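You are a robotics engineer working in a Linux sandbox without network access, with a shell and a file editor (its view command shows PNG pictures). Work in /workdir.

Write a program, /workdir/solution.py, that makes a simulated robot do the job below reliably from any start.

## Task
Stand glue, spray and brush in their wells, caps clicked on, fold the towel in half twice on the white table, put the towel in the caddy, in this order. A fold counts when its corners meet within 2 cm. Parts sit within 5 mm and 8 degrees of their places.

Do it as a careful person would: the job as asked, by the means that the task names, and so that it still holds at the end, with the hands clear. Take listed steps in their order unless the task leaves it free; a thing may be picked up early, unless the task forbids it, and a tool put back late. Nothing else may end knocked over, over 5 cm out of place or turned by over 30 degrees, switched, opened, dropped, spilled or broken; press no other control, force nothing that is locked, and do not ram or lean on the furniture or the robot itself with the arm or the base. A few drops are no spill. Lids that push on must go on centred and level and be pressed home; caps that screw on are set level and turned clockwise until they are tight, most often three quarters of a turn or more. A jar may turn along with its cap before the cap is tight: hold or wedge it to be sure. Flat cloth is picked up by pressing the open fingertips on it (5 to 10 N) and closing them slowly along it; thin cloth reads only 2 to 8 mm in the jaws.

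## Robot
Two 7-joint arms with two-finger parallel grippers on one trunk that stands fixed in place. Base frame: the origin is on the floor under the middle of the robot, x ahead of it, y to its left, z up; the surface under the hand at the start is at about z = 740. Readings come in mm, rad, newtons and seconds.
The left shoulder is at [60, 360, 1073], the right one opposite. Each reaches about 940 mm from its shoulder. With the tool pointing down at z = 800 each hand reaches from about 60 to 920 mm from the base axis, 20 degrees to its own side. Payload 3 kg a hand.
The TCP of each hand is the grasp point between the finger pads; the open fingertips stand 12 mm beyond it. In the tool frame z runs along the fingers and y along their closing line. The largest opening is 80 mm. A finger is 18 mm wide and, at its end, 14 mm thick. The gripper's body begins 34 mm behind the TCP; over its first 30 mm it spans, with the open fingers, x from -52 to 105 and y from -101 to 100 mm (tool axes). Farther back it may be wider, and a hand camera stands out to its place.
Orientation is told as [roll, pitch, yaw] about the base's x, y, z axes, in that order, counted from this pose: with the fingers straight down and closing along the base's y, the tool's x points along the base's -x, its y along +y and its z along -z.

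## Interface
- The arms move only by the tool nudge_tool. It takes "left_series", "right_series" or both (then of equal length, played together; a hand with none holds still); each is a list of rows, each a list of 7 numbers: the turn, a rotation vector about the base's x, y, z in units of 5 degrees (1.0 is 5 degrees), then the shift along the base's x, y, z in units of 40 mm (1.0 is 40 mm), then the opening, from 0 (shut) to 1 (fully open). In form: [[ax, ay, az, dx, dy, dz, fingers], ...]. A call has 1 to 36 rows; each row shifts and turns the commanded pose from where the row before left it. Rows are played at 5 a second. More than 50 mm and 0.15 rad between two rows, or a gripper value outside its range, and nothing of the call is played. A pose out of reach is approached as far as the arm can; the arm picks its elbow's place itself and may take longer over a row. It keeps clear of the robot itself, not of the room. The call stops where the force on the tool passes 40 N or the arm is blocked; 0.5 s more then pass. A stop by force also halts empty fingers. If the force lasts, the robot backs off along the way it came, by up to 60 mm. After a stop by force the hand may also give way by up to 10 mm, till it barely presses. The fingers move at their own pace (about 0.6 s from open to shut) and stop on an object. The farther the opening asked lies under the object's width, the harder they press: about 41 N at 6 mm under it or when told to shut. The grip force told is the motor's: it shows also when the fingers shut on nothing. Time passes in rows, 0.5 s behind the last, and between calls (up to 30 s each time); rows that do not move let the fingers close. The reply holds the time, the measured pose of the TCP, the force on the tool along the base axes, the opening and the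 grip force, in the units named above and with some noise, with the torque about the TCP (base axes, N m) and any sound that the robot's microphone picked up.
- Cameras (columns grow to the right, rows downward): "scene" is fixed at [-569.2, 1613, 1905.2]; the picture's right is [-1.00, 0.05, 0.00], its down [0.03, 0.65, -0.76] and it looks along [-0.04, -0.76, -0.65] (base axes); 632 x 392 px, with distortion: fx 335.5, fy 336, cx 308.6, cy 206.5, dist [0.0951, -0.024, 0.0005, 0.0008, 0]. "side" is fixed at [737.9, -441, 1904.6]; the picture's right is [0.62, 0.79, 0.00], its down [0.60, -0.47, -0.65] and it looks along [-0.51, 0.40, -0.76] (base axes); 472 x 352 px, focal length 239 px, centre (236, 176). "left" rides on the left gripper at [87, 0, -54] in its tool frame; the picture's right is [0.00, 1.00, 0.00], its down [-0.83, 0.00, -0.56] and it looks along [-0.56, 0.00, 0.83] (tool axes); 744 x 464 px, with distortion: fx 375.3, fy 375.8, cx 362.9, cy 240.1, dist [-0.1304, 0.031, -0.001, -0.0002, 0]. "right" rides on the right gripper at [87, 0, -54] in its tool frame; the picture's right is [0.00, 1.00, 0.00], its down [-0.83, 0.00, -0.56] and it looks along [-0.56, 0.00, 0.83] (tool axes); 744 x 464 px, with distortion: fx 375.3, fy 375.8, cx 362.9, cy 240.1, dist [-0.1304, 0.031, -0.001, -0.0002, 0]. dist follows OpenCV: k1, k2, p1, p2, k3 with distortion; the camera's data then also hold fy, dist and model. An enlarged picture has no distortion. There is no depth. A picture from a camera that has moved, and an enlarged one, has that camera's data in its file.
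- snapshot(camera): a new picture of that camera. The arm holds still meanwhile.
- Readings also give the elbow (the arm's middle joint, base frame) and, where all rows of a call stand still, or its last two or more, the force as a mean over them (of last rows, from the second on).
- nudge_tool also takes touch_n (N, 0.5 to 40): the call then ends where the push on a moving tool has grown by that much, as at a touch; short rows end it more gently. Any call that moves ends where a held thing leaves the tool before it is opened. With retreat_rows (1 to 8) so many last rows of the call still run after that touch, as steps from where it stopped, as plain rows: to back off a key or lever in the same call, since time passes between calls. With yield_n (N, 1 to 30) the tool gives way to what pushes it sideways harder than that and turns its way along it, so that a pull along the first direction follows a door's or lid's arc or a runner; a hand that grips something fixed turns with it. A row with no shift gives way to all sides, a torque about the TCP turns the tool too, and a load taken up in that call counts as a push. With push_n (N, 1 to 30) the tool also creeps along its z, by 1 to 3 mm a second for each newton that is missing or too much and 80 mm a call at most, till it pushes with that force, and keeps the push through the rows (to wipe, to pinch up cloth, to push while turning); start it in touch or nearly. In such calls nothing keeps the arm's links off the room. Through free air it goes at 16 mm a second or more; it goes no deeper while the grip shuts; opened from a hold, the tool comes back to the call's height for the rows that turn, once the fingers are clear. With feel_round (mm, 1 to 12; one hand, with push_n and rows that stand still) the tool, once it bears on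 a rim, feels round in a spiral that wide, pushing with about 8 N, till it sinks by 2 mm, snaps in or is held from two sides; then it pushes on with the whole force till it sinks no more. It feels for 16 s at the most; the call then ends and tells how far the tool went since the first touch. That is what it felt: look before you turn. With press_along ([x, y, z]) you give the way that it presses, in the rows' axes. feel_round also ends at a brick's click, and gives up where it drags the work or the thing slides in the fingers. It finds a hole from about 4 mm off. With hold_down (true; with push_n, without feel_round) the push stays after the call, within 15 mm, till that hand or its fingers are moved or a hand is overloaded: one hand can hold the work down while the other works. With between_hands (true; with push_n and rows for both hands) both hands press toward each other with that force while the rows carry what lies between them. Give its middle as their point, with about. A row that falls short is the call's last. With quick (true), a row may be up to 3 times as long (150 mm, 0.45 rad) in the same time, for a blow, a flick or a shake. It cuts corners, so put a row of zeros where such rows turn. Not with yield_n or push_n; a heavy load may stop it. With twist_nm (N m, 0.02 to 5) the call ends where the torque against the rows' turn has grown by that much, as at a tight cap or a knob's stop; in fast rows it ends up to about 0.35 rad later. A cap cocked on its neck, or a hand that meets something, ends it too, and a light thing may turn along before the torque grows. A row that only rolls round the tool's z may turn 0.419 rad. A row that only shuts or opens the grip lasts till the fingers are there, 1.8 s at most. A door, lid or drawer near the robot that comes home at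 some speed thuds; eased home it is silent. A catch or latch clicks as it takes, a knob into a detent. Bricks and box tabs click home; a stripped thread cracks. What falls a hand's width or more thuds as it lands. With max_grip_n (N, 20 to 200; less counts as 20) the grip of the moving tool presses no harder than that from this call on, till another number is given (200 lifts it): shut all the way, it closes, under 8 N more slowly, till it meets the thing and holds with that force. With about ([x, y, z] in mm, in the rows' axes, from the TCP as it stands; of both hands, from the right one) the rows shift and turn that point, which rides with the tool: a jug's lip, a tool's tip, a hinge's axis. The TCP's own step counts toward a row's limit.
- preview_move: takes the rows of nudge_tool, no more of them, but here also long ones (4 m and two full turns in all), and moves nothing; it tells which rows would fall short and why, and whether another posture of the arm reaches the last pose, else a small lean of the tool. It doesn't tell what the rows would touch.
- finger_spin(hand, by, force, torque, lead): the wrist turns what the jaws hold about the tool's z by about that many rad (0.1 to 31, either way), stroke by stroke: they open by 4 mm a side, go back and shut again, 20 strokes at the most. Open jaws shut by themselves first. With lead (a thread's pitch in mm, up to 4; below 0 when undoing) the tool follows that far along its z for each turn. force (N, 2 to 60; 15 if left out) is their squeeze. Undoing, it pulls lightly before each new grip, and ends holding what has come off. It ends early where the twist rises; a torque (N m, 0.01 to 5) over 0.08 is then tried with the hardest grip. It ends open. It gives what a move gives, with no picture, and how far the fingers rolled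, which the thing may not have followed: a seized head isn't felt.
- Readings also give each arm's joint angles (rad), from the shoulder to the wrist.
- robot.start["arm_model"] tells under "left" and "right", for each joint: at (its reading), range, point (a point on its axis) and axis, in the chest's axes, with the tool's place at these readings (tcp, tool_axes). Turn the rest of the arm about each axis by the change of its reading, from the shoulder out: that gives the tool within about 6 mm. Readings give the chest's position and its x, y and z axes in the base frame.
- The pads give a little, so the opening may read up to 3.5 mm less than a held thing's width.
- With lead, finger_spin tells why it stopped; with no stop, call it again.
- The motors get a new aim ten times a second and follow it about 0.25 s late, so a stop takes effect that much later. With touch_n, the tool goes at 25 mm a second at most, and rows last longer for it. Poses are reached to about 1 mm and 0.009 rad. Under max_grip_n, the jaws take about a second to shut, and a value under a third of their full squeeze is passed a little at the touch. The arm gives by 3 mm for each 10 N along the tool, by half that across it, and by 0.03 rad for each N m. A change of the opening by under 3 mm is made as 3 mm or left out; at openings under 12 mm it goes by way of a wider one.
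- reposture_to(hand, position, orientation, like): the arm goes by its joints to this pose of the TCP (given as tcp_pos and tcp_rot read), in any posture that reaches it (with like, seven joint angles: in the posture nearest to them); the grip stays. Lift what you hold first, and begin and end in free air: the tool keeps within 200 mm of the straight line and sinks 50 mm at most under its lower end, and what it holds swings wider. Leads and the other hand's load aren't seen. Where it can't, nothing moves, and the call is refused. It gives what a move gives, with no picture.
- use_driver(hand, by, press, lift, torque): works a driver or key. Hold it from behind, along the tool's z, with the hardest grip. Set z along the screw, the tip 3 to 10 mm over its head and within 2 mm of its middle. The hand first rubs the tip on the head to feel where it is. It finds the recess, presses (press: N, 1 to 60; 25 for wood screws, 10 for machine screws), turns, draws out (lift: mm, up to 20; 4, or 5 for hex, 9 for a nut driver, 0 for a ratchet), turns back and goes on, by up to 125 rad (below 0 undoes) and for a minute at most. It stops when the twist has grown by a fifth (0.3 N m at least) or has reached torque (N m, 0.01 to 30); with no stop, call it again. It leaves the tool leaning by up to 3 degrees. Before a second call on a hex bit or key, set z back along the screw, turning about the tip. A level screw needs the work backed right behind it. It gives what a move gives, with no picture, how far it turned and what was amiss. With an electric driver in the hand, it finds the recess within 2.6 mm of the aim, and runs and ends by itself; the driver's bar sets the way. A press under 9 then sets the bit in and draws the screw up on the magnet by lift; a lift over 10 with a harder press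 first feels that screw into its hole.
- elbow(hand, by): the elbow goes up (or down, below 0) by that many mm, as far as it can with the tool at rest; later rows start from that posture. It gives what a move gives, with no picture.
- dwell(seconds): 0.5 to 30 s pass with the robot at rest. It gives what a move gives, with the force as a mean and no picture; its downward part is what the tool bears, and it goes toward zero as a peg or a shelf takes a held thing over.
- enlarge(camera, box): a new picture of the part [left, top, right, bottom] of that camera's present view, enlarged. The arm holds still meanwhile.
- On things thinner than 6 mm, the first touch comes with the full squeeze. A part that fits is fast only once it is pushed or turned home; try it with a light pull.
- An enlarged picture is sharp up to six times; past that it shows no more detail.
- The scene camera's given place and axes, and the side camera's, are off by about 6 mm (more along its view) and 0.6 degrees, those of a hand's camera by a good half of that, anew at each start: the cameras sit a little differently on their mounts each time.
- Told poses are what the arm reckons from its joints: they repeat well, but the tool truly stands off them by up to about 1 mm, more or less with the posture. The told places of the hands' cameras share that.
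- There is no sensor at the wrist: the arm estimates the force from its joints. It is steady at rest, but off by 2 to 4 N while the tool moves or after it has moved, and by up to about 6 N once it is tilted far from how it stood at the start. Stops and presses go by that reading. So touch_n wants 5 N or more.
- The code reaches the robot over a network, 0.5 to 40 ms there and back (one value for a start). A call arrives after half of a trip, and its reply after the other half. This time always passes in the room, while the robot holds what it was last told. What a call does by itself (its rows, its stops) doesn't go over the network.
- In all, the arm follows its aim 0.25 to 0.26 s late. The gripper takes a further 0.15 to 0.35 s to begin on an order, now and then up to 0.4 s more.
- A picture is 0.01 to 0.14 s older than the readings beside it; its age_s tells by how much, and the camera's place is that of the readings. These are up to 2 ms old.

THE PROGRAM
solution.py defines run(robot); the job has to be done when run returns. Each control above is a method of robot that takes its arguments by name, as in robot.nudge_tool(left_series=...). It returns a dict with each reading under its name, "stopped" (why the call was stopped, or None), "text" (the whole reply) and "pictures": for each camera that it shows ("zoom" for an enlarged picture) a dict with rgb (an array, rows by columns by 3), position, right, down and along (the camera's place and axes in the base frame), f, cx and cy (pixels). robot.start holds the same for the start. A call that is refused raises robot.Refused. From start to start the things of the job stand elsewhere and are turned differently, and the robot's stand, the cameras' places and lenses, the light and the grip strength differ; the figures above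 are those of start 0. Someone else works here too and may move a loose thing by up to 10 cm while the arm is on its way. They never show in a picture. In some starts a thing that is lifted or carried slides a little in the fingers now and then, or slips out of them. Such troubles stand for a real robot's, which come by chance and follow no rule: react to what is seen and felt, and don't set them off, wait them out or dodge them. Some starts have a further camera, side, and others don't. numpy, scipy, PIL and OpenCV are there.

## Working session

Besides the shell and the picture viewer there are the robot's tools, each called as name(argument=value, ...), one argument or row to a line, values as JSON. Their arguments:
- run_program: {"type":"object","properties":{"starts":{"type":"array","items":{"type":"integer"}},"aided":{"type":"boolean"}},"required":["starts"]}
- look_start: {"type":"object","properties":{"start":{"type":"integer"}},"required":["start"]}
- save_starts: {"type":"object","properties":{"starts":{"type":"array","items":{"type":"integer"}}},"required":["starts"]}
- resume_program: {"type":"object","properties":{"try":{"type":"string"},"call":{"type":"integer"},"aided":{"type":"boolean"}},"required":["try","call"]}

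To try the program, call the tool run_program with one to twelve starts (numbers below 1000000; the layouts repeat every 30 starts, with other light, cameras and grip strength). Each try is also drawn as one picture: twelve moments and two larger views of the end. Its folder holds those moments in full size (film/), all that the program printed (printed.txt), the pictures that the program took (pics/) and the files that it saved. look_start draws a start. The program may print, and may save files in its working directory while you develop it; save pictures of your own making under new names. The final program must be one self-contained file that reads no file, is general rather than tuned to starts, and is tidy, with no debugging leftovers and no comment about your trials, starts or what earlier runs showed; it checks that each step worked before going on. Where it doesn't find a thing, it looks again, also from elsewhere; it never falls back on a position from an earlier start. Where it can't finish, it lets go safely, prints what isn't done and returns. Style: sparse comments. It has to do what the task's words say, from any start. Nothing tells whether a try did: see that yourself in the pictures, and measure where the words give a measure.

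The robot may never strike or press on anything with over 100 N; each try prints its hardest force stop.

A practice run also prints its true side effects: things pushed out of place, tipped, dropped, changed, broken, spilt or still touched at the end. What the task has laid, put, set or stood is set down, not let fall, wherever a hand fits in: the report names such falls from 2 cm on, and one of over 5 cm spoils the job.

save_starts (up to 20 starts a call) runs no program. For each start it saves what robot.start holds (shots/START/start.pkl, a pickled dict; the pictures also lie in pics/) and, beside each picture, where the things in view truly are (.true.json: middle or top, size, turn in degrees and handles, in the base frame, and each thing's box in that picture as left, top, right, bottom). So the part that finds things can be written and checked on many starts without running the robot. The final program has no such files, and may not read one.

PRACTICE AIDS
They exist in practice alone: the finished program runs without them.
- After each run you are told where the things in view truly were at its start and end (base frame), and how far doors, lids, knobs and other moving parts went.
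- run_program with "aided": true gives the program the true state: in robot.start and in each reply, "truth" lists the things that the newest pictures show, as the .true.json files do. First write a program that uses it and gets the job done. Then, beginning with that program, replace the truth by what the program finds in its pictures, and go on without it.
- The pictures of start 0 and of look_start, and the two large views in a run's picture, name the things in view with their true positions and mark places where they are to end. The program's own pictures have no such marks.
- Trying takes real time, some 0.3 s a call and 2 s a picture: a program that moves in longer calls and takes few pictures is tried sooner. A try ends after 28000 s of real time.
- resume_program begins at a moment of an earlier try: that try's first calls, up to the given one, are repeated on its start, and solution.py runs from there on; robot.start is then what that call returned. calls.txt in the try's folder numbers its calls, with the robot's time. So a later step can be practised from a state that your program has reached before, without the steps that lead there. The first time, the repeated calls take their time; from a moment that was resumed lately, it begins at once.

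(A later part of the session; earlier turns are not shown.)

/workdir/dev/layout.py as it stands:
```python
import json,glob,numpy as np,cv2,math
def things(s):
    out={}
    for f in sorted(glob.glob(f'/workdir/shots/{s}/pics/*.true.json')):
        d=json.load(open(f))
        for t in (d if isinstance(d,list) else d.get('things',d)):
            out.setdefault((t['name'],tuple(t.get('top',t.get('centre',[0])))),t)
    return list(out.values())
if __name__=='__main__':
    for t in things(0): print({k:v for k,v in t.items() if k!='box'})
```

```bash
cd /workdir; for f in mk.sh dbg.py tw2.py hf.py e38.py e40b.py e42.py e45.py e46.py rl.sh lg.sh lib.py; do echo "## $f"; cat dev/$f; done
```

```text
## mk.sh
#!/bin/bash
cd /workdir; cat src/*.py dev/dbg.py $(for n in "$@"; do echo dev/$n.py; done) > solution.py; python3 dev/lint.py solution.py
## dbg.py

import time as _time, pickle as _pickle
def log(*a):
    with open('log.txt', 'a') as f: print(*a, file=f)
_call = Rig.call
_N = [0]
LAST = {}
def _dbg_call(self, name, **args):
    t = _time.time()
    L = _call(self, name, **args)
    if name != 'preview_move': _N[0] += 1
    if L.get('truth'):
        LAST.update({t_['name'] + ('T' if 'top' in t_ else ''): t_ for t_ in L['truth']})
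    s = '#%d %s w%.1f' % (_N[0], name, _time.time() - t)
    if 'time' in L:
        s += ' t%.1f' % L['time']
        for h in HANDS:
            if h + '_series' in args or args.get('hand') == h or name == 'dwell':
                s += ' | %s %s r%s F%s w%.1f g%.0f' % (h[0].upper(), L[h + '_tcp_pos'], np.round(np.degrees(L[h + '_tcp_rot'])).astype(int).tolist(), L[h + '_wrist_force'], L[h + '_gripper_width'], L[h + '_grip_force'])
        known = ('stops so far', 'time', 'left_', 'right_', 'chest', 'left joints allow', 'right joints allow')
        extra = [l for l in L['text'].split('\n') if not l.startswith(known)]
        if 'out of reach' in L['text']: s += ' elbows %s %s joints %s %s' % (L['left_elbow'], L['right_elbow'], L['left_joint angles'], L['right_joint angles'])
        if extra: s += ' !! ' + ' / '.join(extra)
    elif name == 'preview_move':
        s += ' ' + L['text']
    else:
        s += ' ' + str(args)
    log(s)
    return L
Rig.call = _dbg_call
def corners(rig, cam='scene', fresh=True):
    if fresh: rig.call('snapshot', camera=cam)
    t = LAST.get('towel')
    if t is None: return None
    log('   own', [[int(v) for v in c] for c in t['own_corners']], 'open', t.get('lies_open'), 'top', t.get('top_z'), {k: v for k, v in t.items() if k not in ('own_corners', 'lies_open', 'top_z', 'name', 'corners', 'centre')})
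    return np.array(t['own_corners'])
TN = {'glue': 'glue stick', 'spray': 'bed spray', 'brush': 'nozzle brush'}
def tr(g, name, fresh=True):
    if 'truth' not in g.robot.start: return
    if fresh: g.call('snapshot', camera='side' if 'side' in g.robot.start['pictures'] else 'scene')
    t = LAST.get(TN.get(name, name)); c = LAST.get('caddyT')
    if t and c: log('   TRUE', name, t['centre'], 'tilt', t.get('tilt'), 'yaw', t.get('yaw'), '| caddy', c['top'], c['yaw'])
def show(v, things, caddy, tag):
    k = 2; im = cv2.resize(v.rgb, None, fx=k, fy=k, interpolation=cv2.INTER_CUBIC)
    for t in things:
        if t is None: continue
        pts, _ = t.contour(v)
        for p in v.project(t.place(pts)): cv2.circle(im, (int((p[0] + .5) * k), int((p[1] + .5) * k)), 1, (255, 255, 0), -1)
    if caddy:
        for p in v.project(caddy.points(v)): cv2.circle(im, (int((p[0] + .5) * k), int((p[1] + .5) * k)), 1, (0, 255, 0), -1)
    cv2.imwrite('dbg_%03d_%s.jpg' % (_N[0], tag), im[..., ::-1])
def cmp(g, thing, well=False):
    if 'truth' not in g.robot.start: return
    g.call('snapshot', camera='scene'); t = LAST.get(TN.get(thing.name, thing.name))
    if t: log('   ERR', thing.name, (thing.place((0, 0, (thing.height + thing.parts[0][1][:, 2].min()) / 2)) - t['centre']).round(1), 'lean', round(thing.lean(), 1), 'true', t.get('tilt'), t.get('up', ''))
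## tw2.py
SH = {'k': 0}
def draw_sheet(rig, view, sheet):
    ch = Chart(sheet.middle[:2] - 250, sheet.middle[:2] + 250, 1.0)
    im = view.sample(view.rgb, ch.points(742)).copy()
    def ix(p): i = ch.index(p); return int(i[1]), int(i[0])
    for t in sheet.tips:
        p = t.p; cv2.circle(im, ix(p), 3, (0, 255, 0), 2); cv2.putText(im, '%d' % (100 * t.chance), (ix(p)[0] - 35, ix(p)[1] + 15), 0, 0.6, (0, 120, 0), 2)
        for r in t.runs:
            if norm(r) > 120: cv2.line(im, ix(p), ix(p + r), (0, 255, 255), 1)
    c = corners(rig, fresh=False)
    for k, q in enumerate(c if c is not None else ()):
        cv2.circle(im, ix(q), 4, (0, 0, 255), 2); cv2.putText(im, '%d:%d' % (k, q[2] - 740), (ix(q)[0] + 5, ix(q)[1]), 0, 0.6, (0, 0, 255), 2)
    cv2.putText(im, '%.2f %dx%d' % (sheet.area, *sheet.sides), (270, 490), 0, 0.8, (255, 255, 0), 2)
    SH.update(im=im, ix=ix, k=SH['k'] + 1); mark('', [])
    log('SHEET', SH['k'], 'area %.2f' % (sheet.area), np.round(sheet.sides), sheet.middle[:2].round(), np.linalg.norm(sheet.box - sheet.corners, axis=1).round())
def mark(note, pts):
    for p in pts: cv2.circle(SH['im'], SH['ix'](p), 8, (255, 0, 255), 2)
    cv2.putText(SH['im'], note, (10, 490), 0, 0.8, (255, 255, 0), 2)
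    cv2.imwrite('top_%02d.jpg' % SH['k'], SH['im'][..., ::-1])
    if note: log('ACT', note)
def true_bench(g):
    b = Bench(g)
    for t in g.robot.start['truth']: LAST[t['name'] + ('T' if 'top' in t else '')] = t
    if 'caddyT' not in LAST or 'white tableT' not in LAST: g.call('snapshot', camera='scene')
    c = LAST['caddyT']; b.caddy = Caddy((*c['top'][:2], c['yaw']))
    for n in ('glue', 'spray'):
        t = LAST.get(TN[n])
        if t: b.loose[n] = Thing(n, at(t['centre'], 744))
    b.done = {'glue', 'spray', 'brush', 'glue cap', 'spray cap'}; b.loose = {k + '_': v for k, v in b.loose.items()}
    return b
X = {}
def niplog(rig, poses, before): log('NIP', {h[0]: float(v) for h, v in before.items()}, [(rig.width(h), rig.read[h + '_grip_force']) for h in poses])
def resumed(robot):
    g = Rig(robot); g.read = g.call('dwell', seconds=0.5); g.call('snapshot', camera='scene'); robot.start['truth'] = []
    for h in HANDS: g.sync(h); g.jaw[h] = g.width(h) if g.width(h) > 12 else 0
    b = true_bench(g); t = LAST['white tableT']['top']; b.near, b.far, b.right = t[0] - 398, t[0] + 180, t[1] - 338
    return g, b
def tc(g):
    g.call('snapshot', camera='scene'); return np.array(LAST['towel']['own_corners'])
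X = {'z': 760}
I = lambda v: np.round(v).astype(int).tolist()
def foldlog(rig, note, c0, layers):
    if c0 is None: return
    if note in X.get('pics', ()):
        for h in HANDS:
            v = rig.look(h); cv2.imwrite('pic_%03d_%s.png' % (_N[0], note), v.rgb[60:, 100:640, ::-1])
    c = tc(rig); o = np.argsort(-c0[:, 0]); far = sorted(o[:2], key=lambda k: -c0[k, 1]); near = sorted(o[2:], key=lambda k: -c0[k, 1])
    if layers == 1:
        X['top'], X['bot'] = far, near
        log('FOLD1', note, 'far-tcp', [I(c[k] - rig.pos(h)) for k, h in zip(far, HANDS)], 'near', [I(c[k]) for k in near], 'gap', [I(c[a] - c[b]) for a, b in zip(far, near)], 'w', [rig.width(h) for h in HANDS])
    else:
        far = sorted(o[:2], key=lambda k: -c0[k, 2]); near = sorted(o[2:], key=lambda k: c0[k, 2])
        log('FOLD2', note, 'inner,outer-tcp', [I(c[k] - rig.pos('right')) for k in far], 'bottom', I(c[near[0]]), 'rel', [I(c[k] - c[near[0]]) for k in (near[1], *far)], 'w', [rig.width(h) for h in HANDS], spread(c) if note == 'up' else '')
def spread(c):
    d = c[:, None] - c; return 'spread %.0f / %.0f' % (np.linalg.norm(d[..., :2], axis=2).max(), np.linalg.norm(d, axis=2).max())
def gaplog(rig, note):
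    c = tc(rig)
    if c is not None and 'top' in X: log('GAP', note, [I(c[a] - c[b]) for a, b in zip(X['top'], X['bot'])])
def tc(g):
    if 'truth' not in g.robot.start: return None
    g.call('snapshot', camera='scene'); return np.array(LAST['towel']['own_corners'])
X['fold'] = {1: dict(along=18, inset=12, dz=0, dip=1, jaw=40, tilts=[(0, 0), (-10, 0), (-20, 0)], shear=0, short=27, z=766, speed=150, slow=80, open=16, fwd=26, up=0, spread=8, pat=754),
             2: dict(along=18, inset=10, dz=1, dip=4, jaw=42, tilts=[(-15, -15), (-10, -20), (-20, -10), (-5, -20)], shear=0, short=30, z=772, speed=150, slow=80, open=20, fwd=30, up=0, spread=8, pat=760)}

def drape_release(f):
    g = f.rig; g.play([{h: (None, None, 30) for h in HANDS}])
    g.play([{h: (g.aim[h][0] + (20, 0, 0),) for h in HANDS}, {h: (at(g.aim[h][0] + (25, 0, 0), 830),) for h in HANDS}], speed=90)
X['z'] = 768; X['release'] = drape_release
def begin(robot):
    g = Rig(robot); b = true_bench(g)
    g.travel('left', vec(430, 280, 1000), tool(-90), FULL, height=930); g.look('left')
    b.measure_table(); return g, b, Folder(b), np.random.default_rng(int(abs(robot.start['left_tcp_pos'][0]) * 10))
## hf.py
def cl(g, note):
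    c = tc(g)
    if c is None: return
    log('C', note, [I(q) for q in c], spread(c), 'L', I(g.pos('left')), 'R', I(g.pos('right')), [g.width(h) for h in HANDS]); return c
def pics(g, note, hands=HANDS):
    for h in hands:
        v = g.look(h); cv2.imwrite('pic_%03d_%s_%s.png' % (_N[0], note, h), v.rgb[..., ::-1])
def zoomat(g, p, note, cam='scene', r=45):
    v = View(g.call('snapshot', camera=cam)['pictures'][cam]); u = v.project(p)
    z = g.call('enlarge', camera=cam, box=[int(u[0] - r), int(u[1] - .62 * r), int(u[0] + r), int(u[1] + .62 * r)])['pictures']['zoom']['rgb']; cv2.imwrite('pic_%03d_%s_zoom.png' % (_N[0], note), z[..., ::-1])
def variant(options):
    k = int(open('/workdir/dev/counter').read()); open('/workdir/dev/counter', 'w').write(str(k + 1)); log('VAR', k, options[k % len(options)]); return options[k % len(options)]
def rel(g, note):
    c = tc(g); m = np.median(c, axis=0); log('REL', note, spread(c), [I(q - at(m, 740)) for q in c], [g.width(h) for h in HANDS])
def rel(g, note):
    c = tc(g)
    if c is None: return
    m = np.median(c, axis=0); log('REL', note, spread(c), [I(q - at(m, 740)) for q in c], [g.width(h) for h in HANDS])
def pairlog(g, c0, across):
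    if c0 is None: return
    c = tc(g); a = toward(across); w = toward(across - 90); o = sorted(range(4), key=lambda k: -c0[k] @ a)
    log('STRIP top-bottom', [I(c[max(p, key=lambda k: c[k][2])] - c[min(p, key=lambda k: c[k][2])]) for p in (o[:2], o[2:])])
X.update(jaw1=44, open=30, away=10, lay2=(720, -1),
         path1=[(40, 895, 0), (100, 860, 0), (180, 800, 0), (210, 770, 0), (230, 760, 0)],
         path2=[(0, 887, 45), (60, 862, 45), (110, 832, 45), (150, 812, 45), (190, 778, 25), (210, 764, 10)])
X['lay2'] = (680, -1)
def cz(g, note):
    c = tc(g)
    if c is not None: log('C', note, [I(q - (0, 0, 740)) for q in c], 'R', I(g.pos('right')))
    return c
def pairlog(g, c0, across):
    if c0 is None: return
    c = tc(g); o = np.argsort(-c0 @ toward(across)); w = toward(across - 90)
    log('STRIP top-bottom', [I(c[min(p, key=lambda k: c0[k] @ w)] - c[max(p, key=lambda k: c0[k] @ w)]) for p in (o[:2], o[2:])])
def run(robot):
    try: main(robot)
    except Exception:
        import traceback; log('CRASH', traceback.format_exc()[-400:].replace('\n', ' | '))
## e38.py
def main(robot):
    g, b, f, rng = begin(robot)
    s = f.spread(); log('FLAT at call', _N[0])
    if not f.first_fold(s): return
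    s = f.look(420); log('STRIP at call', _N[0])
    if not f.second_fold(s): return
    s = f.look(350); log('PACKET at call', _N[0])
## e40b.py
def settle(g, hands, free, force):
    for k in range(3):
        push = {h: g.force(h)[2] - free[h] for h in hands}
        if all(abs(v - force) < 2 for v in push.values()): break
        g.play([{h: (g.aim[h][0] + 0.36 * (push[h] - force) * UP,) for h in hands}], speed=25)
    log('PUSH', k, [round(g.force(h)[2] - free[h], 1) for h in hands])
def press2(f, poses, jaw, force):
    g = f.rig; f.go(f.approach(poses) + [{h: (p + 14 * UP, None, jaw) for h, (p, _) in poses.items()} | {"speed": 100}])
    lag = {h: np.clip(g.aim[h][0] - g.pos(h), -2, 2) for h in poses}; free = {h: g.force(h)[2] for h in poses}
    g.play([{h: (p + lag[h] + 1 * UP,) for h, (p, _) in poses.items()}], speed=30)
    settle(g, poses, free, force); return free
def take(g, c0, note):
    c = tc(g); m = c0[:, 1].mean(); o = sorted(range(4), key=lambda k: (c0[k, 1] > m, c0[k, 0]))
    log('TAKE', note, 'R(out,in) L(out,in)', [I([c[k, 0] - c0[k, 0], (c[k, 1] - c0[k, 1]) * np.sign(m - c0[k, 1]), c[k, 2] - 740]) for k in o], [g.width(h) for h in HANDS], [round(g.force(h)[2]) for h in HANDS])
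def zj(g, note, h='left'):
    z = g.call('enlarge', camera=h, box=[273, 250, 453, 460])['pictures']['zoom']['rgb']; cv2.imwrite('pic_%03d_%s.png' % (_N[0], note), np.clip(255 * (z[..., ::-1] / 200.) ** 0.6, 0, 255).astype(np.uint8))
## e42.py
V = [dict(j1=18, j2=58), dict(j1=18, j2=58), dict(j1=0, j2=46), dict(j1=0, j2=46)]
def main(robot):
    v = dict(il=16, ir=12, F=11) | variant(V); g, b = resumed(robot); f = Folder(b); c0 = tc(g); f.place = c0.mean(0) + (78, 0, 0)
    s = f.look(420); mid, across, span = f.midline(s, s.lengthwise(), 0)
    mid = mid + toward(across) * (v['ir'] - v['il']) / 2; span -= v['il'] + v['ir']; t = (-8, -20)
    free = press2(f, abreast(at(mid, PRESS + 3), across, span, t), 44, v['F'])
    g.play([{h: (None, None, v['j1']) for h in HANDS}], max_grip_n=40); take(g, c0, 'first'); zj(g, 'first')
    down = {h: (g.aim[h][0],) for h in HANDS}
    g.play([{h: (g.aim[h][0] + 3.5 * UP,) for h in HANDS}, {h: (g.aim[h][0] + 8 * UP, None, v['j2']) for h in HANDS} | {'rows': 4}]); take(g, c0, 'open'); zj(g, 'open')
    g.play([down], speed=25); settle(g, HANDS, free, v['F'])
    g.play([{h: (None, None, 0) for h in HANDS}], max_grip_n=40); take(g, c0, 'shut')
    g.play([{h: (g.aim[h][0] + 3 * UP, None, 0) for h in HANDS}, {**{h: () for h in HANDS}, "rows": 2}], max_grip_n=200); zj(g, 'bite')
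    g.play([abreast(at(mid, 935), across, span, t)], speed=100); take(g, c0, 'hang'); zj(g, 'hang')
    y = f.side - 90
    g.play([abreast(vec(500, y, 930), a, span, t) for a in np.linspace(across, 90, 7)[1:]], speed=100, spin=0.1)
    f.lay(span, t, 330, 1, y, X['path2']); rel(g, 'PACKET')
## e45.py
V = [dict(jaw=52, inset=24, z=800)]
def topv(f, note, h='left', p=None):
    g = f.rig; v = f.bench.overlook(h, p, 300, -120); s = find_sheet(v, 900); draw_sheet(g, v, s); rel(g, note); return s
def main(robot):
    v = variant(V); g, b = resumed(robot); f = Folder(b); c0 = tc(g); h = 'left'
    f.stand_by('right'); s = topv(f, 'before', p=c0.mean(0) + (78, -78, 0))
    m = s.box.mean(0); out = heading(s.axis(vec(1, 0, 0))) - 45
    press2(f, {h: (at(m, PRESS + 7), tool(out - 90))}, 80, 8); z = g.aim[h][0][2]
    m2 = vec(560, -230, 0); g.play([{h: (at(m + (m2 - m) * k, z), tool(out - 90 + (135 - out) * k))} for k in (.25, .5, .75, 1)], speed=120, spin=0.145); rel(g, 'slid')
    g.move(h, at(m2, 830)); c = tc(g).mean(0); m = at(LAST['towel']['centre'], 0); out = heading(m - c); c = m + 112 * toward(out)
    R = norm(c - m) - v['inset']
    pose = (at(m + R * toward(out), PRESS + 5), tool(out - 270)); mark('nip', [pose[0]])
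    press2(f, {h: pose}, v['jaw'], 11)
    g.play([{h: (None, None, 0)}], max_grip_n=40); g.play([{h: (g.aim[h][0] + 3 * UP, None, 0)}, {h: (), "rows": 2}], max_grip_n=200); rel(g, 'nipped'); zj(g, 'nip')
    def P(p, a, z): return {h: (at(p, z), tool(a - 270))}
    p = m + R * toward(out); z = v['z']
    g.play([P(p + 10 * toward(out), out, z), P(p + 120 * toward(out), out, z)], speed=80); rel(g, 'dragged'); pics(g, 'drag', [h])
    p = p + 120 * toward(out); legs = []
    for a in np.linspace(out, 90, 6)[1:]: p = p + 18 * toward(a); legs.append(P(p, a, z))
    g.play(legs, speed=80); rel(g, 'curved')
    m = p - R * toward(95); g.play([P(m + R * toward(a), a, 780) for a in np.linspace(90, 45, 4)], speed=80); rel(g, 'turned'); pics(g, 'turn', [h])
    end = g.aim[h][0] + 5 * toward(45)
    g.move(h, at(end, 766), speed=50); free = {h: g.force(h)[2]}; g.move(h, at(end, 756), speed=20); settle(g, [h], free, 7); rel(g, 'down')
    g.play([{h: (None, None, v['jaw'])}]); rel(g, 'opened'); g.move(h, at(end, 900), speed=80); topv(f, 'after', p=m)
## e46.py
def main(robot):
    g = Rig(robot); b = Bench(g)
    g.travel('left', vec(430, 280, 1000), tool(-90), FULL, height=930); g.look('left')
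    b.measure_table(); Stower(b).run(); log('STOWED at call', _N[0], g.read['time'])
## rl.sh
#!/bin/bash
cd /workdir; for r in "$@"; do for d in runs/${r}_*; do echo "== $d"; grep -v "^#" $d/log.txt | grep -v "   own\|SHEET\|ACT\|PUSH" | cut -c1-${W:-170}; done; done
## lg.sh
#!/bin/bash
# lg.sh start [run]: compact log
cd /workdir; d=$(ls -d runs/${2}*_start$1 | tail -1); grep -v "snapshot\|every row is in reach" $d/log.txt | sed 's/nudge_tool //; s/ w[0-9.]* t/ t/; s/; the commanded pose.*//; s/the force on the tool changed by as much as was asked/TOUCH/; s/stopped in row//' | cut -c1-${W:-220}
## lib.py
import sys,pickle,json,glob,time
from PIL import Image
for f in ('a_base','b_view','c_things','d_bench','f_towel'): exec(open('/workdir/src/%s.py'%f).read())
log=print
np.set_printoptions(precision=2,suppress=True,linewidth=170)
NOM=(vec(86.7,0,-53.5), np.array([[0,1,0],[-0.827,0,-0.5622],[-0.5622,0,0.827]]).T)
def rawview(png):
    d=json.load(open(png[:-4]+'.json')); d['rgb']=np.array(Image.open(png).convert('RGB'))
    v=View(d); R=Rotation.from_matrix(v.axes@NOM[1].T).as_matrix(); v.tcp=(v.eye-R@NOM[0],R)
    return v
def loadview(png, jaw=80, cam=None):
    v=rawview(png)
    if cam is None: cam=Camera(v,*v.tcp); cam.errors=[np.zeros(6)]*3
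    return cam.placed(v,*v.tcp,jaw)
def camera_of(run,h,n=6):
    cam=None
    for f in sorted(glob.glob(run+'/pics/*_%s.png'%h))[:n]:
        v=rawview(f); cam=cam or Camera(v,*v.tcp)
        if len(cam.errors)<3: cam.calibrate(v)
    return cam
def draw(v,things=(),caddy=None,k=2):
    im=cv2.resize(v.rgb,None,fx=k,fy=k,interpolation=cv2.INTER_CUBIC)
    for t in things:
        if t is None: continue
        pts,_=t.contour(v)
        for p in v.project(t.place(pts)): cv2.circle(im,(int((p[0]+.5)*k),int((p[1]+.5)*k)),1,(255,255,0),-1)
    if caddy:
        for p in v.project(caddy.points(v)): cv2.circle(im,(int((p[0]+.5)*k),int((p[1]+.5)*k)),1,(0,255,0),-1)
    return im
COL={'blue':(0,0,160),'purple':(200,0,255),'green':(0,255,0),'red':(255,0,0),'yellow':(255,255,0),'orange':(255,128,0),'white':(200,200,200)}
def toneimg(v):
    im=np.zeros_like(v.rgb)
    for k,c in COL.items(): im[v.tones[k]]=c
    im[~v.open]//=3
    return im
```

View /workdir/start0/pics/000_side.png

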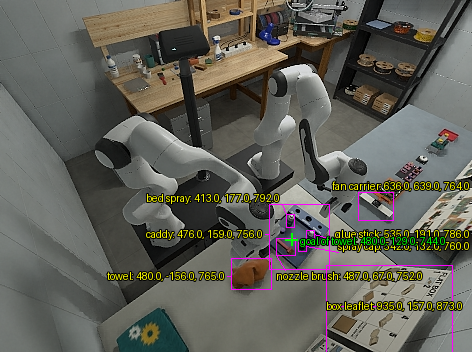

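```bash
cd /workdir; cat start0/pics/000_side.true.json 2>/dev/null | head -50; ls shots | head -40; cat dev/layout2.py; python3 dev/layout2.py | head -40
```

```text
0
1
10
11
12
13
14
15
16
17
18
19
2
20
21
22
23
24
25
26
27
28
29
3
4
5
6
7
8
9
exec(open('/workdir/dev/layout.py').read().split("if __name__")[0])
import pickle
ims=[]
for s in range(30):
    T=things(s); im=np.full((450,750,3),60,np.uint8)
    def px(p): return (int((750-p[1])/2),int((1100-p[0])/2))
    def rect(c,size,yaw,col,fill=-1):
        a=math.radians(yaw); R=np.array([[math.cos(a),-math.sin(a)],[math.sin(a),math.cos(a)]])
        P=[np.array(c[:2])+R@(np.array(size[:2])*np.array(k)/2) for k in ((1,1),(1,-1),(-1,-1),(-1,1))]
        cv2.fillPoly(im,[np.array([px(p) for p in P])],col); return np.array(P)
    line=f'{s:2d} '
    for t in T:
        if t['name']=='white table': rect(t['top'],t['size'],t['yaw'],(230,230,230)); line+=f"edge {t['top'][0]-395:.0f} ty {t['top'][1]:.0f} "
    for t in T:
        n=t['name']
        if n=='white table' or (n=='caddy' and 'top' in t): continue
        if n=='towel':
            cv2.fillPoly(im,[np.array([px(p) for p in t['corners']])],(0,128,255)); line+=f" towel {t['centre'][:2]}"; continue
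        if 'size' not in t or 'centre' not in t: line+=' ?'+n; continue
        if n in('glue stick','bed spray','nozzle brush','glue cap','spray cap'): continue
        P=rect(t['centre'],t['size'],t.get('yaw',0),(160,60,0) if n=='caddy' else (0,160,0))
        if n=='caddy':
            c=[u for u in T if u['name']=='caddy' and 'top' in u][0]
            line+=f" caddy {c['top'][:2]} yaw {c['yaw']:.0f} ymin {P[:,1].min():.0f}"
            cv2.circle(im,px(np.array(c['top'][:2])+143*np.array([-math.sin(math.radians(c['yaw'])),math.cos(math.radians(c['yaw']))])),8,(0,0,255),-1)
        elif P[:,1].min()<300: line+=f" [{n} x{P[:,0].min():.0f}..{P[:,0].max():.0f} y{P[:,1].min():.0f}..{P[:,1].max():.0f} z{t['foot_top_z'][1]:.0f}]"
    cv2.circle(im,px((60,360)),387,(0,0,255),1); cv2.circle(im,px((60,-360)),387,(255,0,0),1); cv2.circle(im,px((60,-360)),150,(255,0,0),1)
    cv2.putText(im,str(s),(10,440),0,1.5,(0,255,255),3)
    ims.append(cv2.resize(im,(375,225),interpolation=cv2.INTER_AREA)); print(line)
cv2.imwrite('/workdir/view/a.png',np.vstack([np.hstack(ims[k:k+5]) for k in range(0,30,5)]))
 0 edge 251 ty -183  towel [480.0, -156.0] caddy [480.0, 129.0] yaw 7 ymin 7 [box leaflet x838..1032 y-53..367 z1005]
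 1 edge 251 ty -233  towel [453.0, -236.0] caddy [461.0, 220.0] yaw 127 ymin 30
 2 edge 251 ty -333  towel [454.0, -276.0] caddy [457.0, 165.0] yaw -133 ymin -32 [winder leaflet x838..1032 y-653..-233 z1005] [box leaflet x838..1032 y-203..217 z1005]
 3 edge 251 ty -233  towel [467.0, -154.0] caddy [424.0, 41.0] yaw 8 ymin -83
 4 edge 251 ty -333  towel [459.0, -289.0] caddy [397.0, 94.0] yaw -97 ymin -36
 5 edge 301 ty -183  towel [531.0, -126.0] caddy [539.0, 390.0] yaw 141 ymin 188
 6 edge 301 ty -283  towel [477.0, -239.0] caddy [548.0, 102.0] yaw 84 ymin -19
 7 edge 251 ty -183  towel [466.0, -181.0] caddy [470.0, 284.0] yaw 165 ymin 91
 8 edge 351 ty -283  towel [586.0, -267.0] caddy [629.0, 24.0] yaw 1 ymin -88
 9 edge 251 ty -183  towel [431.0, -160.0] caddy [477.0, 267.0] yaw 85 ymin 148 [winder leaflet x838..1032 y-503..-83 z1005] [box leaflet x838..1032 y-53..367 z1005]
10 edge 251 ty -183  towel [415.0, -184.0] caddy [509.0, 303.0] yaw 174 ymin 122
11 edge 301 ty -133  towel [515.0, -121.0] caddy [468.0, 179.0] yaw -14 ymin 46 [winder leaflet x888..1082 y-453..-33 z1005]
12 edge 301 ty -283  towel [514.0, -253.0] caddy [471.0, 236.0] yaw -128 ymin 45 [box leaflet x888..1082 y-153..267 z1005] [winder leaflet x888..1082 y-603..-183 z1005]
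13 edge 251 ty -134  towel [480.0, -170.0] caddy [389.0, 223.0] yaw -21 ymin 81
14 edge 251 ty -233  towel [466.0, -280.0] caddy [629.0, 150.0] yaw 69 ymin 8 [winder leaflet x838..1032 y-553..-133 z1005] [box leaflet x838..1032 y-103..317 z1005]
15 edge 251 ty -333  towel [471.0, -377.0] caddy [503.0, 101.0] yaw 13 ymin -31 [winder leaflet x838..1032 y-653..-233 z1005]
16 edge 251 ty -283  towel [436.0, -273.0] caddy [461.0, 104.0] yaw -14 ymin -29
17 edge 351 ty -283  towel [550.0, -275.0] caddy [637.0, 154.0] yaw 156 ymin -47
18 edge 351 ty -333  towel [586.0, -317.0] caddy [609.0, 52.0] yaw 75 ymin -83
19 edge 251 ty -233  towel [439.0, -152.0] caddy [520.0, 318.0] yaw 163 ymin 123 [box leaflet x838..1032 y-103..317 z1005]
20 edge 251 ty -233  towel [458.0, -222.0] caddy [423.0, 280.0] yaw -176 ymin 103 [box leaflet x838..1032 y-103..317 z1005]
21 edge 251 ty -233  towel [437.0, -252.0] caddy [451.0, 188.0] yaw -127 ymin -2 [winder leaflet x838..1032 y-553..-133 z1005]
22 edge 251 ty -183  towel [452.0, -137.0] [winder leaflet x838..1032 y-503..-83 z1005] caddy [607.0, 249.0] yaw 84 ymin 128 [box leaflet x838..1032 y-53..367 z1005]
23 edge 251 ty -134  towel [434.0, -120.0] caddy [460.0, 327.0] yaw 163 ymin 132 [box leaflet x838..1032 y-3..417 z1005]
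24 edge 251 ty -283  towel [457.0, -262.0] caddy [461.0, 90.0] yaw -20 ymin -51 [box leaflet x838..1032 y-153..267 z1005] [winder leaflet x838..1032 y-603..-183 z1005]
25 edge 251 ty -233  towel [466.0, -269.0] caddy [443.0, 211.0] yaw -99 ymin 75 [winder leaflet x838..1032 y-553..-133 z1005]
26 edge 351 ty -283  towel [566.0, -277.0] caddy [566.0, 139.0] yaw -96 ymin 12
27 edge 251 ty -333  towel [446.0, -291.0] caddy [630.0, 152.0] yaw 104 ymin 4
28 edge 301 ty -283  towel [518.0, -308.0] caddy [626.0, 251.0] yaw 137 ymin 52
29 edge 251 ty -333  towel [450.0, -352.0] caddy [517.0, 195.0] yaw 155 ymin -5
```

```bash
cd /workdir; grep -l "slipped\|left the tool\|leaves the tool" runs/*/log.txt 2>/dev/null | while read f; do echo "== $f"; grep -A2 "TROUBLE\|left the tool\|held thing" $f | grep -v snapshot | cut -c1-210 | head -8; done | head -120
```

```text
== runs/011_start12/log.txt
#10 nudge_tool w1.5 t16.5 | R [517.0, -141.9, 780.4] r[0, 0, -77] F[1.4, 2.2, -0.3] w0.0 g32 !! stopped in row 1 (right hand): the held thing left the tool; the commanded pose is now the measured one
#11 nudge_tool w0.7 t17.7 | R [517.1, -141.7, 780.5] r[0, 0, -77] F[1.5, 2.2, -0.5] w30.1 g0
#12 nudge_tool w0.7 t18.6 | R [516.9, -141.5, 859.5] r[0, 0, -77] F[2.1, 2.3, -2.7] w30.1 g0
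== runs/011_start2/log.txt
#30 nudge_tool w1.6 t51.0 | R [477.6, -157.6, 779.6] r[0, 0, -72] F[1.3, -0.4, 0.5] w0.6 g0 !! stopped in row 1 (right hand): the held thing left the tool; the commanded pose is now the measured one
#31 nudge_tool w1.2 t52.1 | R [477.6, -157.5, 779.7] r[0, 0, -72] F[1.5, -0.2, 0.2] w29.8 g0
#32 nudge_tool w1.2 t53.0 | R [477.1, -157.7, 859.9] r[0, 0, -72] F[-0.1, -1.7, -0.1] w29.8 g0
--
#39 nudge_tool w1.7 t67.6 | R [479.7, -154.1, 756.1] r[0, 0, -65] F[1.9, 0.3, -0.1] w0.0 g0 !! stopped in row 1 (right hand): the held thing left the tool; the commanded pose is now the measured one
#40 nudge_tool w0.8 t68.3 | R [479.5, -154.3, 780.6] r[0, 0, -65] F[0.0, -0.2, -1.5] w0.0 g0
#41 nudge_tool w0.7 t69.4 | R [479.5, -154.2, 780.9] r[0, 0, -65] F[-0.3, 0.3, 0.3] w30.1 g0
== runs/018_start11/log.txt
#41 nudge_tool w1.4 t56.8 | L [443.1, 266.3, 864.1] r[0, 0, -34] F[1.1, -3.8, 0.6] w0.0 g18 !! stopped in row 5 (left hand): the held thing left the tool; the commanded pose is now the measured one
#42 nudge_tool w0.8 t57.9 | L [442.8, 266.8, 894.0] r[0, 0, -34] F[-0.5, -1.8, 0.4] w0.0 g17
TROUBLE the left hand was stopped on its way: stopped in row 5 (left hand): the held thing left the tool; the commanded pose is now the measured one
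#43 nudge_tool w0.6 t59.0 | L [442.8, 266.8, 894.1] r[0, 0, -34] F[-0.4, -2.0, 0.4] w25.0 g0
#44 nudge_tool w0.6 t59.9 | L [442.7, 266.6, 910.2] r[0, 0, -34] F[0.9, -1.3, -1.3] w25.0 g0
--
TROUBLE the brush slipped out
#77 nudge_tool w1.5 t110.2 | L [647.7, 339.1, 861.8] r[0, 75, 64] F[0.4, -1.8, 2.0] w33.0 g0
== runs/018_start14/log.txt
#39 nudge_tool w1.3 t50.9 | L [548.2, 124.5, 865.5] r[0, 0, -47] F[-0.9, 0.4, -1.2] w0.0 g20 !! stopped in row 4 (left hand): the held thing left the tool; the commanded pose is now the measured one
#40 nudge_tool w0.8 t52.0 | L [548.1, 125.4, 895.1] r[0, 0, -47] F[-0.7, 1.3, -1.2] w0.0 g19
TROUBLE the left hand was stopped on its way: stopped in row 4 (left hand): the held thing left the tool; the commanded pose is now the measured one
#41 nudge_tool w0.6 t53.1 | L [548.0, 125.4, 895.1] r[0, 0, -47] F[-0.8, 1.4, -1.3] w24.9 g0
#42 nudge_tool w0.9 t53.8 | L [548.1, 125.4, 909.9] r[0, 0, -47] F[-0.5, 0.7, -1.5] w24.9 g0
== runs/033_start0/log.txt
#108 nudge_tool w5.6 t226.0 | L [402.3, -353.5, 755.7] r[2, -20, -4] F[1.8, -1.1, 0.5] w6.7 g0 | R [668.0, -381.7, 755.3] r[-2, 0, 174] F[1.7, -0.4, -0.9] w5.9 g0 !! stopped in row 8 (right hand): the held thin
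#109 nudge_tool w2.3 t227.1 | L [401.9, -353.7, 758.0] r[2, -20, -4] F[1.1, -1.3, -0.4] w1.7 g33 | R [668.2, -381.4, 757.3] r[-2, 0, 174] F[1.5, 0.5, -2.4] w2.2 g41
NIPD {"h": "left", "style": "push", "inset": 6, "dip": 1.5, "F": 8.1, "w": 1.7, "d": 4, "cz": 17.0, "area": 0.97, "p": [401.0, -353.0, 753.0], "ang": [-3.0, -20.0, 2.0]}
== runs/033_start1/log.txt
#113 nudge_tool w17.1 t235.8 | L [444.0, -90.3, 753.8] r[2, 0, -92] F[0.7, 0.3, 3.6] w5.7 g26 | R [440.4, -368.4, 755.3] r[-3, 0, 91] F[0.5, 1.5, 1.6] w4.9 g2 !! stopped in row 8 (right hand): the held thing le
#114 nudge_tool w2.8 t236.9 | L [444.1, -90.0, 756.6] r[2, 0, -92] F[-0.2, -0.1, -0.5] w5.5 g29 | R [440.1, -368.2, 757.3] r[-3, 0, 91] F[0.0, 1.3, 0.2] w3.0 g23
NIPD {"h": "left", "style": "push", "inset": 12, "dip": 1.5, "F": 7.9, "w": 5.5, "d": 15, "cz": 3.0, "area": 0.79, "p": [444.0, -89.0, 751.0], "ang": [-92.0, 0.0, 2.0]}
--
#166 nudge_tool w3.0 t350.2 | L [617.4, -112.0, 853.6] r[-1, 0, -87] F[0.6, -1.0, 0.1] w2.1 g29 | R [631.8, -390.7, 852.9] r[0, 0, 93] F[-0.2, 0.0, -0.5] w0.0 g20 !! stopped in row 4 (right hand): the held thin
#167 nudge_tool w7.3 t354.3 | L [624.6, -22.9, 852.8] r[0, 0, -90] F[0.1, -2.2, 0.5] w2.1 g29 | R [624.7, -479.8, 853.8] r[0, 0, 90] F[-0.4, 0.0, -0.3] w0.0 g20
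NOTE lost
== runs/033_start13/log.txt
#28 nudge_tool w8.0 t53.4 | L [440.6, -177.0, 753.9] r[3, 0, -46] F[0.9, 0.1, 0.5] w6.3 g0 | R [671.9, -281.3, 753.3] r[-3, 0, -178] F[-0.6, 0.2, 2.4] w4.9 g1 !! stopped in row 8 (left hand): the held thing lef
#29 nudge_tool w2.1 t54.5 | L [440.6, -176.8, 755.8] r[3, 0, -46] F[0.2, -0.3, -1.6] w0.0 g18 | R [672.0, -281.4, 756.0] r[-3, 0, -178] F[-0.3, 0.0, 0.9] w2.7 g24
NIPD {"h": "left", "style": "push", "inset": 6, "dip": 3, "F": 5.9, "w": 0.0, "d": 16, "cz": 1.0, "area": 0.56, "p": [441.0, -175.0, 751.0], "ang": [-46.0, -0.0, 3.0]}
--
#178 nudge_tool w7.9 t372.6 | L [647.7, -70.4, 755.1] r[3, -4, -146] F[-2.1, -0.1, 1.9] w5.7 g1 | R [477.9, -176.7, 756.1] r[-3, -4, 37] F[-0.7, -1.2, -0.2] w7.1 g0 !! stopped in row 8 (right hand): the held th
#179 nudge_tool w2.3 t373.7 | L [647.7, -70.5, 757.4] r[3, -4, -146] F[-1.9, -0.4, 0.8] w2.9 g24 | R [478.1, -176.0, 759.3] r[-3, -4, 37] F[0.2, -0.7, 2.5] w2.8 g21
NIPD {"h": "left", "style": "push", "inset": 18, "dip": 3, "F": 4.6, "w": 2.9, "d": 30, "cz": 30.0, "area": 0.4, "p": [647.0, -70.0, 751.0], "ang": [-146.0, -4.0, 3.0]}
== runs/033_start17/log.txt
#164 nudge_tool w6.9 t365.9 | L [518.5, -236.2, 756.0] r[3, -5, -106] F[-0.8, 0.8, 0.1] w6.2 g0 | R [447.8, -416.0, 755.6] r[-2, -5, 70] F[0.2, -0.5, 1.4] w6.2 g3 !! stopped in row 8 (left hand): the held thing
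#165 nudge_tool w2.2 t367.1 | L [518.2, -236.1, 757.9] r[3, -5, -106] F[0.0, 0.2, -1.4] w1.7 g28 | R [447.5, -416.0, 756.6] r[-2, -5, 70] F[-0.4, -0.5, -0.6] w2.5 g30
NIPD {"h": "left", "style": "push", "inset": 26, "dip": 3, "F": 5.4, "w": 1.7, "d": 79, "cz": 1.0, "area": 0.65, "p": [517.0, -235.0, 751.0], "ang": [-106.0, -5.0, 3.0]}
== runs/033_start2/log.txt
#28 nudge_tool w5.9 t60.9 | L [426.5, -233.5, 754.6] r[0, 0, -76] F[3.0, 0.3, 1.5] w6.4 g0 | R [555.1, -447.8, 755.0] r[-2, 0, 159] F[-0.3, -0.9, 0.0] w6.7 g0 !! stopped in row 5 (right hand): the held thing le
#29 nudge_tool w1.9 t62.0 | L [426.3, -233.5, 756.7] r[0, 0, -76] F[2.5, 0.5, -0.1] w1.9 g24 | R [555.0, -447.7, 756.9] r[-2, 0, 159] F[2.8, 1.0, 0.2] w1.9 g22
NIPD {"h": "left", "style": "slow", "inset": 6, "dip": 0, "F": 6.2, "w": 1.9, "d": 16, "cz": 5.0, "area": 0.63, "p": [426.0, -233.0, 751.0], "ang": [-76.0, 0.0, 0.0]}
--
#94 nudge_tool w2.6 t206.1 | L [432.2, -130.5, 1058.3] r[0, 0, -90] F[1.1, -0.5, -1.5] w2.9 g4 | R [429.8, -466.8, 1060.3] r[0, 0, 90] F[-0.1, -1.4, -0.1] w0.0 g19 !! stopped in row 1 (right hand): the held thi
NOTE lost
TAUT 280 336 stopped in row 1 (right hand): the held thing left the tool; the commanded pose is now the measured one [ 1.1 -0.5 -1.5] [-0.1 -1.4 -0.1] 2.9 0.0
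BITE [[-9.0, 18.0, -27.0], [-7.0, 354.0, -29.0]] low [741. 783.] z 1058.3
== runs/033_start3/log.txt
#53 nudge_tool w7.0 t112.6 | L [623.1, -129.1, 754.4] r[4, -1, -109] F[-1.2, -0.8, 1.7] w10.4 g0 | R [469.3, -292.5, 754.5] r[-3, -1, 45] F[0.1, 0.8, 2.1] w13.7 g0 !! stopped in row 7 (right hand): the held thi
#54 nudge_tool w3.7 t114.3 | L [622.9, -129.3, 756.5] r[4, -1, -109] F[-1.2, 0.0, -1.0] w2.7 g21 | R [469.3, -292.7, 757.5] r[-3, -1, 45] F[0.6, 1.2, -0.5] w2.3 g21
NIPD {"h": "left", "style": "push", "inset": 6, "dip": 3, "F": 3.8, "w": 2.7, "d": 26, "cz": 16.0, "area": 0.37, "p": [622.0, -129.0, 751.0], "ang": [-109.0, -1.0, 3.0]}
--
#107 nudge_tool w9.8 t232.5 | L [430.3, -48.9, 1058.6] r[0, 0, -90] F[-0.5, 0.2, -0.5] w2.9 g5 | R [429.2, -505.3, 1059.0] r[0, 0, 90] F[0.4, 1.6, -0.1] w0.0 g17 !! stopped in row 2 (right hand): the held thing
NOTE lost
TAUT 290 456 stopped in row 2 (right hand): the held thing left the tool; the commanded pose is now the measured one [-0.5  0.2 -0.5] [ 0.4  1.6 -0.1] 2.9 0.0
BITE [[-2.0, 23.0, -3.0], [-31.0, 269.0, -312.0]] low [747. 803.] z 1058.6
== runs/033_start4/log.txt
#13 nudge_tool w3.7 t32.1 | L [446.6, -180.6, 875.0] r[0, -6, -105] F[-0.7, 1.0, -0.2] w2.0 g41 | R [460.4, -368.7, 875.6] r[0, -7, 70] F[0.4, 0.9, 0.7] w0.0 g29 !! stopped in row 4 (right hand): the held thing
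#14 nudge_tool w13.2 t38.0 | L [453.8, -46.1, 875.1] r[0, -8, -90] F[-1.1, -0.2, 0.3] w2.0 g41 | R [453.8, -502.6, 874.7] r[0, -8, 90] F[-0.9, -0.1, 1.3] w0.0 g29
NOTE lost
== runs/033_start5/log.txt
#132 nudge_tool w5.7 t262.4 | L [376.3, 113.5, 755.2] r[1, 0, -19] F[0.7, 1.4, -1.5] w12.4 g0 | R [619.6, 71.5, 753.8] r[3, 0, 148] F[0.4, -0.7, 1.6] w12.6 g1 !! stopped in row 7 (right hand): the held thing le
#133 nudge_tool w2.9 t264.0 | L [375.9, 113.6, 758.2] r[1, 0, -19] F[0.2, 1.6, -2.8] w1.7 g35 | R [620.3, 71.6, 758.0] r[3, 0, 148] F[0.9, 0.3, 4.8] w4.8 g7
NIPD {"h": "left", "style": "push", "inset": 26, "dip": 1.5, "F": 1.4, "w": 1.7, "d": 30, "cz": 5.0, "area": 0.35, "p": [376.0, 115.0, 751.0], "ang": [-19.0, 0.0, 2.0]}
== runs/033_start9/log.txt
#49 nudge_tool w3.0 t108.6 | L [470.0, -42.5, 833.8] r[0, -2, -116] F[-0.3, -0.2, -0.2] w2.1 g36 | R [416.0, -260.2, 834.9] r[0, -2, 44] F[-0.1, -1.2, 1.3] w0.0 g23 !! stopped in row 3 (right hand): the held th
#50 nudge_tool w11.7 t114.0 | L [443.1, 77.4, 834.7] r[0, -3, -90] F[-0.4, 0.5, 0.0] w2.1 g36 | R [442.8, -379.5, 834.1] r[0, -3, 90] F[1.1, -1.3, 2.6] w0.0 g24
NOTE lost
--
#161 nudge_tool w8.3 t331.8 | L [414.4, 57.9, 753.6] r[1, 0, -98] F[0.4, 1.6, 1.6] w6.9 g0 | R [375.1, -215.8, 754.1] r[0, 1, 88] F[1.2, -0.5, 3.1] w6.2 g0 !! stopped in row 5 (right hand): the held thing left 
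#162 nudge_tool w2.1 t332.9 | L [414.2, 58.0, 756.7] r[1, 0, -98] F[-2.1, 1.3, 0.4] w2.3 g31 | R [375.1, -215.7, 756.7] r[0, 1, 88] F[1.2, -1.1, 2.4] w1.8 g34
NIPD {"h": "left", "style": "slow", "inset": 12, "dip": 1.5, "F": 1.5, "w": 2.3, "d": 14, "cz": 3.0, "area": 0.98, "p": [414.0, 59.0, 751.0], "ang": [-98.0, -0.0, 1.0]}
== runs/056_start9/log.txt
#8 nudge_tool w12.4 t405.1 | L [502.1, -123.7, 756.3] r[0, -10, 0] F[0.6, 1.5, 1.5] w4.8 g1 | R [632.7, -123.4, 756.6] r[0, -18, -180] F[0.9, -2.8, 2.7] w6.9 g3 !! stopped in row 10 (right hand): the held thing
NIP {'l': 5.4, 'r': 5.4} [(4.8, 1.0), (6.9, 3.2)]
== runs/057_start9/log.txt
#32 nudge_tool w6.5 t438.4 | L [548.5, -57.5, 815.0] r[-26, -9, -86] F[-1.5, 1.7, 1.5] w4.1 g2 | R [547.4, -188.6, 813.8] r[26, -16, 83] F[0.2, -2.3, 1.4] w5.3 g9 !! stopped in row 8 (left hand): the held thing
REL laid 1 25 spread 52 / 52 [[0, 2, 5], [-4, 0, 2], [0, 0, 1], [44, -19, 1]] [4.1, 5.3]
== runs/063_start1/log.txt
#18 nudge_tool w7.2 t33.1 | L [429.8, -113.4, 1060.0] r[0, -13, -90] F[-0.3, -2.0, -0.4] w1.9 g29 | R [430.8, -351.1, 1058.6] r[0, -13, 90] F[1.1, 0.3, -0.1] w0.8 g0 !! stopped in row 2 (right hand): the held t
TAUT 147 238 stopped in row 2 (right hand): the held thing left the tool; the commanded pose is now the measured one [-0.3 -2.  -0.4] [ 1.1  0.3 -0.1] 1.9 0.8
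#19 nudge_tool w2.6 t33.8 | L [429.5, -118.0, 1059.6] r[0, -13, -90] F[1.5, 0.7, 0.0] w1.9 g30 | R [430.1, -347.4, 1059.8] r[0, -13, 90] F[0.9, 0.2, -0.6] w0.8 g0
#20 nudge_tool w16.0 t39.5 | L [666.8, -137.3, 768.2] r[0, -9, -90] F[-0.4, -0.6, 1.0] w1.9 g29 | R [665.9, -367.9, 768.3] r[0, -3, 90] F[-0.6, -0.5, -0.1] w0.8 g0
== runs/065_start6/log.txt
#16 nudge_tool w19.0 t31.1 | L [430.4, -81.9, 1058.5] r[0, -14, -90] F[-0.1, -0.6, 0.4] w1.7 g22 | R [431.0, -443.1, 1059.3] r[0, -14, 90] F[0.8, 1.4, -0.6] w0.7 g0 !! stopped in row 3 (right hand): the held th
NOTE lost
TAUT 135 361 stopped in row 3 (right hand): the held thing left the tool; the commanded pose is now the measured one [-0.1 -0.6  0.4] [ 0.8  1.4 -0.6] 1.7 0.7
#17 nudge_tool w2.7 t31.8 | L [429.6, -85.7, 1059.7] r[0, -14, -90] F[-0.9, 0.0, -1.0] w1.7 g23 | R [429.9, -439.5, 1060.1] r[0, -14, 90] F[0.8, -0.1, -0.7] w0.7 g0
#18 nudge_tool w15.6 t37.6 | L [280.8, -119.6, 1030.2] r[0, 0, -90] F[0.0, -0.6, -0.5] w1.7 g23 | R [279.1, -472.8, 1029.6] r[0, 0, 90] F[1.1, -0.3, -0.1] w0.7 g0
== runs/070_start7/log.txt
#18 nudge_tool w6.1 t134.1 | L [507.1, -200.7, 757.7] r[0, -8, 0] F[-1.2, 0.4, 1.9] w13.1 g0 | R [638.6, -200.2, 755.6] r[0, -19, 180] F[0.5, -0.3, -0.4] w12.2 g0 !! stopped in row 4 (left hand): the held thing
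TAKE jaw 14 R(out,in) L(out,in) [[0, 31, 1], [3, 21, 1], [-1, 34, 1], [-1, 27, 1]] [13.1, 12.2] [2, 0]
== runs/084_start11/log.txt
TROUBLE the glue slipped out
   TRUE glue [445.0, 317.0, 812.0] tilt 37 yaw -15.0 | caddy [468.0, 179.0, 744.0] -14.0
--
TROUBLE the glue is no longer where it was seen
   TRUE glue [445.0, 334.0, 785.0] tilt 90 yaw 48.0 | caddy [468.0, 179.0, 744.0] -14.0
--
TROUBLE there is no way to take the glue to its place
   TRUE glue [445.0, 334.0, 785.0] tilt 90 yaw 48.0 | caddy [468.0, 179.0, 744.0] -14.0
== runs/084_start8/log.txt
#27 nudge_tool w1.0 t33.1 | L [675.1, 90.7, 853.8] r[0, 0, -44] F[1.1, 1.5, 0.1] w0.0 g18 !! stopped in row 4 (left hand): the held thing left the tool; the commanded pose is now the measured one
#28 nudge_tool w1.0 t34.2 | L [674.9, 91.0, 883.5] r[0, 0, -44] F[0.6, 0.9, 0.5] w0.0 g19
TROUBLE the left hand was stopped on its way: stopped in row 4 (left hand): the held thing left the tool; the commanded pose is now the measured one
   TRUE glue [689.0, 76.0, 786.0] tilt 0 yaw -7.0 | caddy [629.0, 24.0, 744.0] 1.0
--
```

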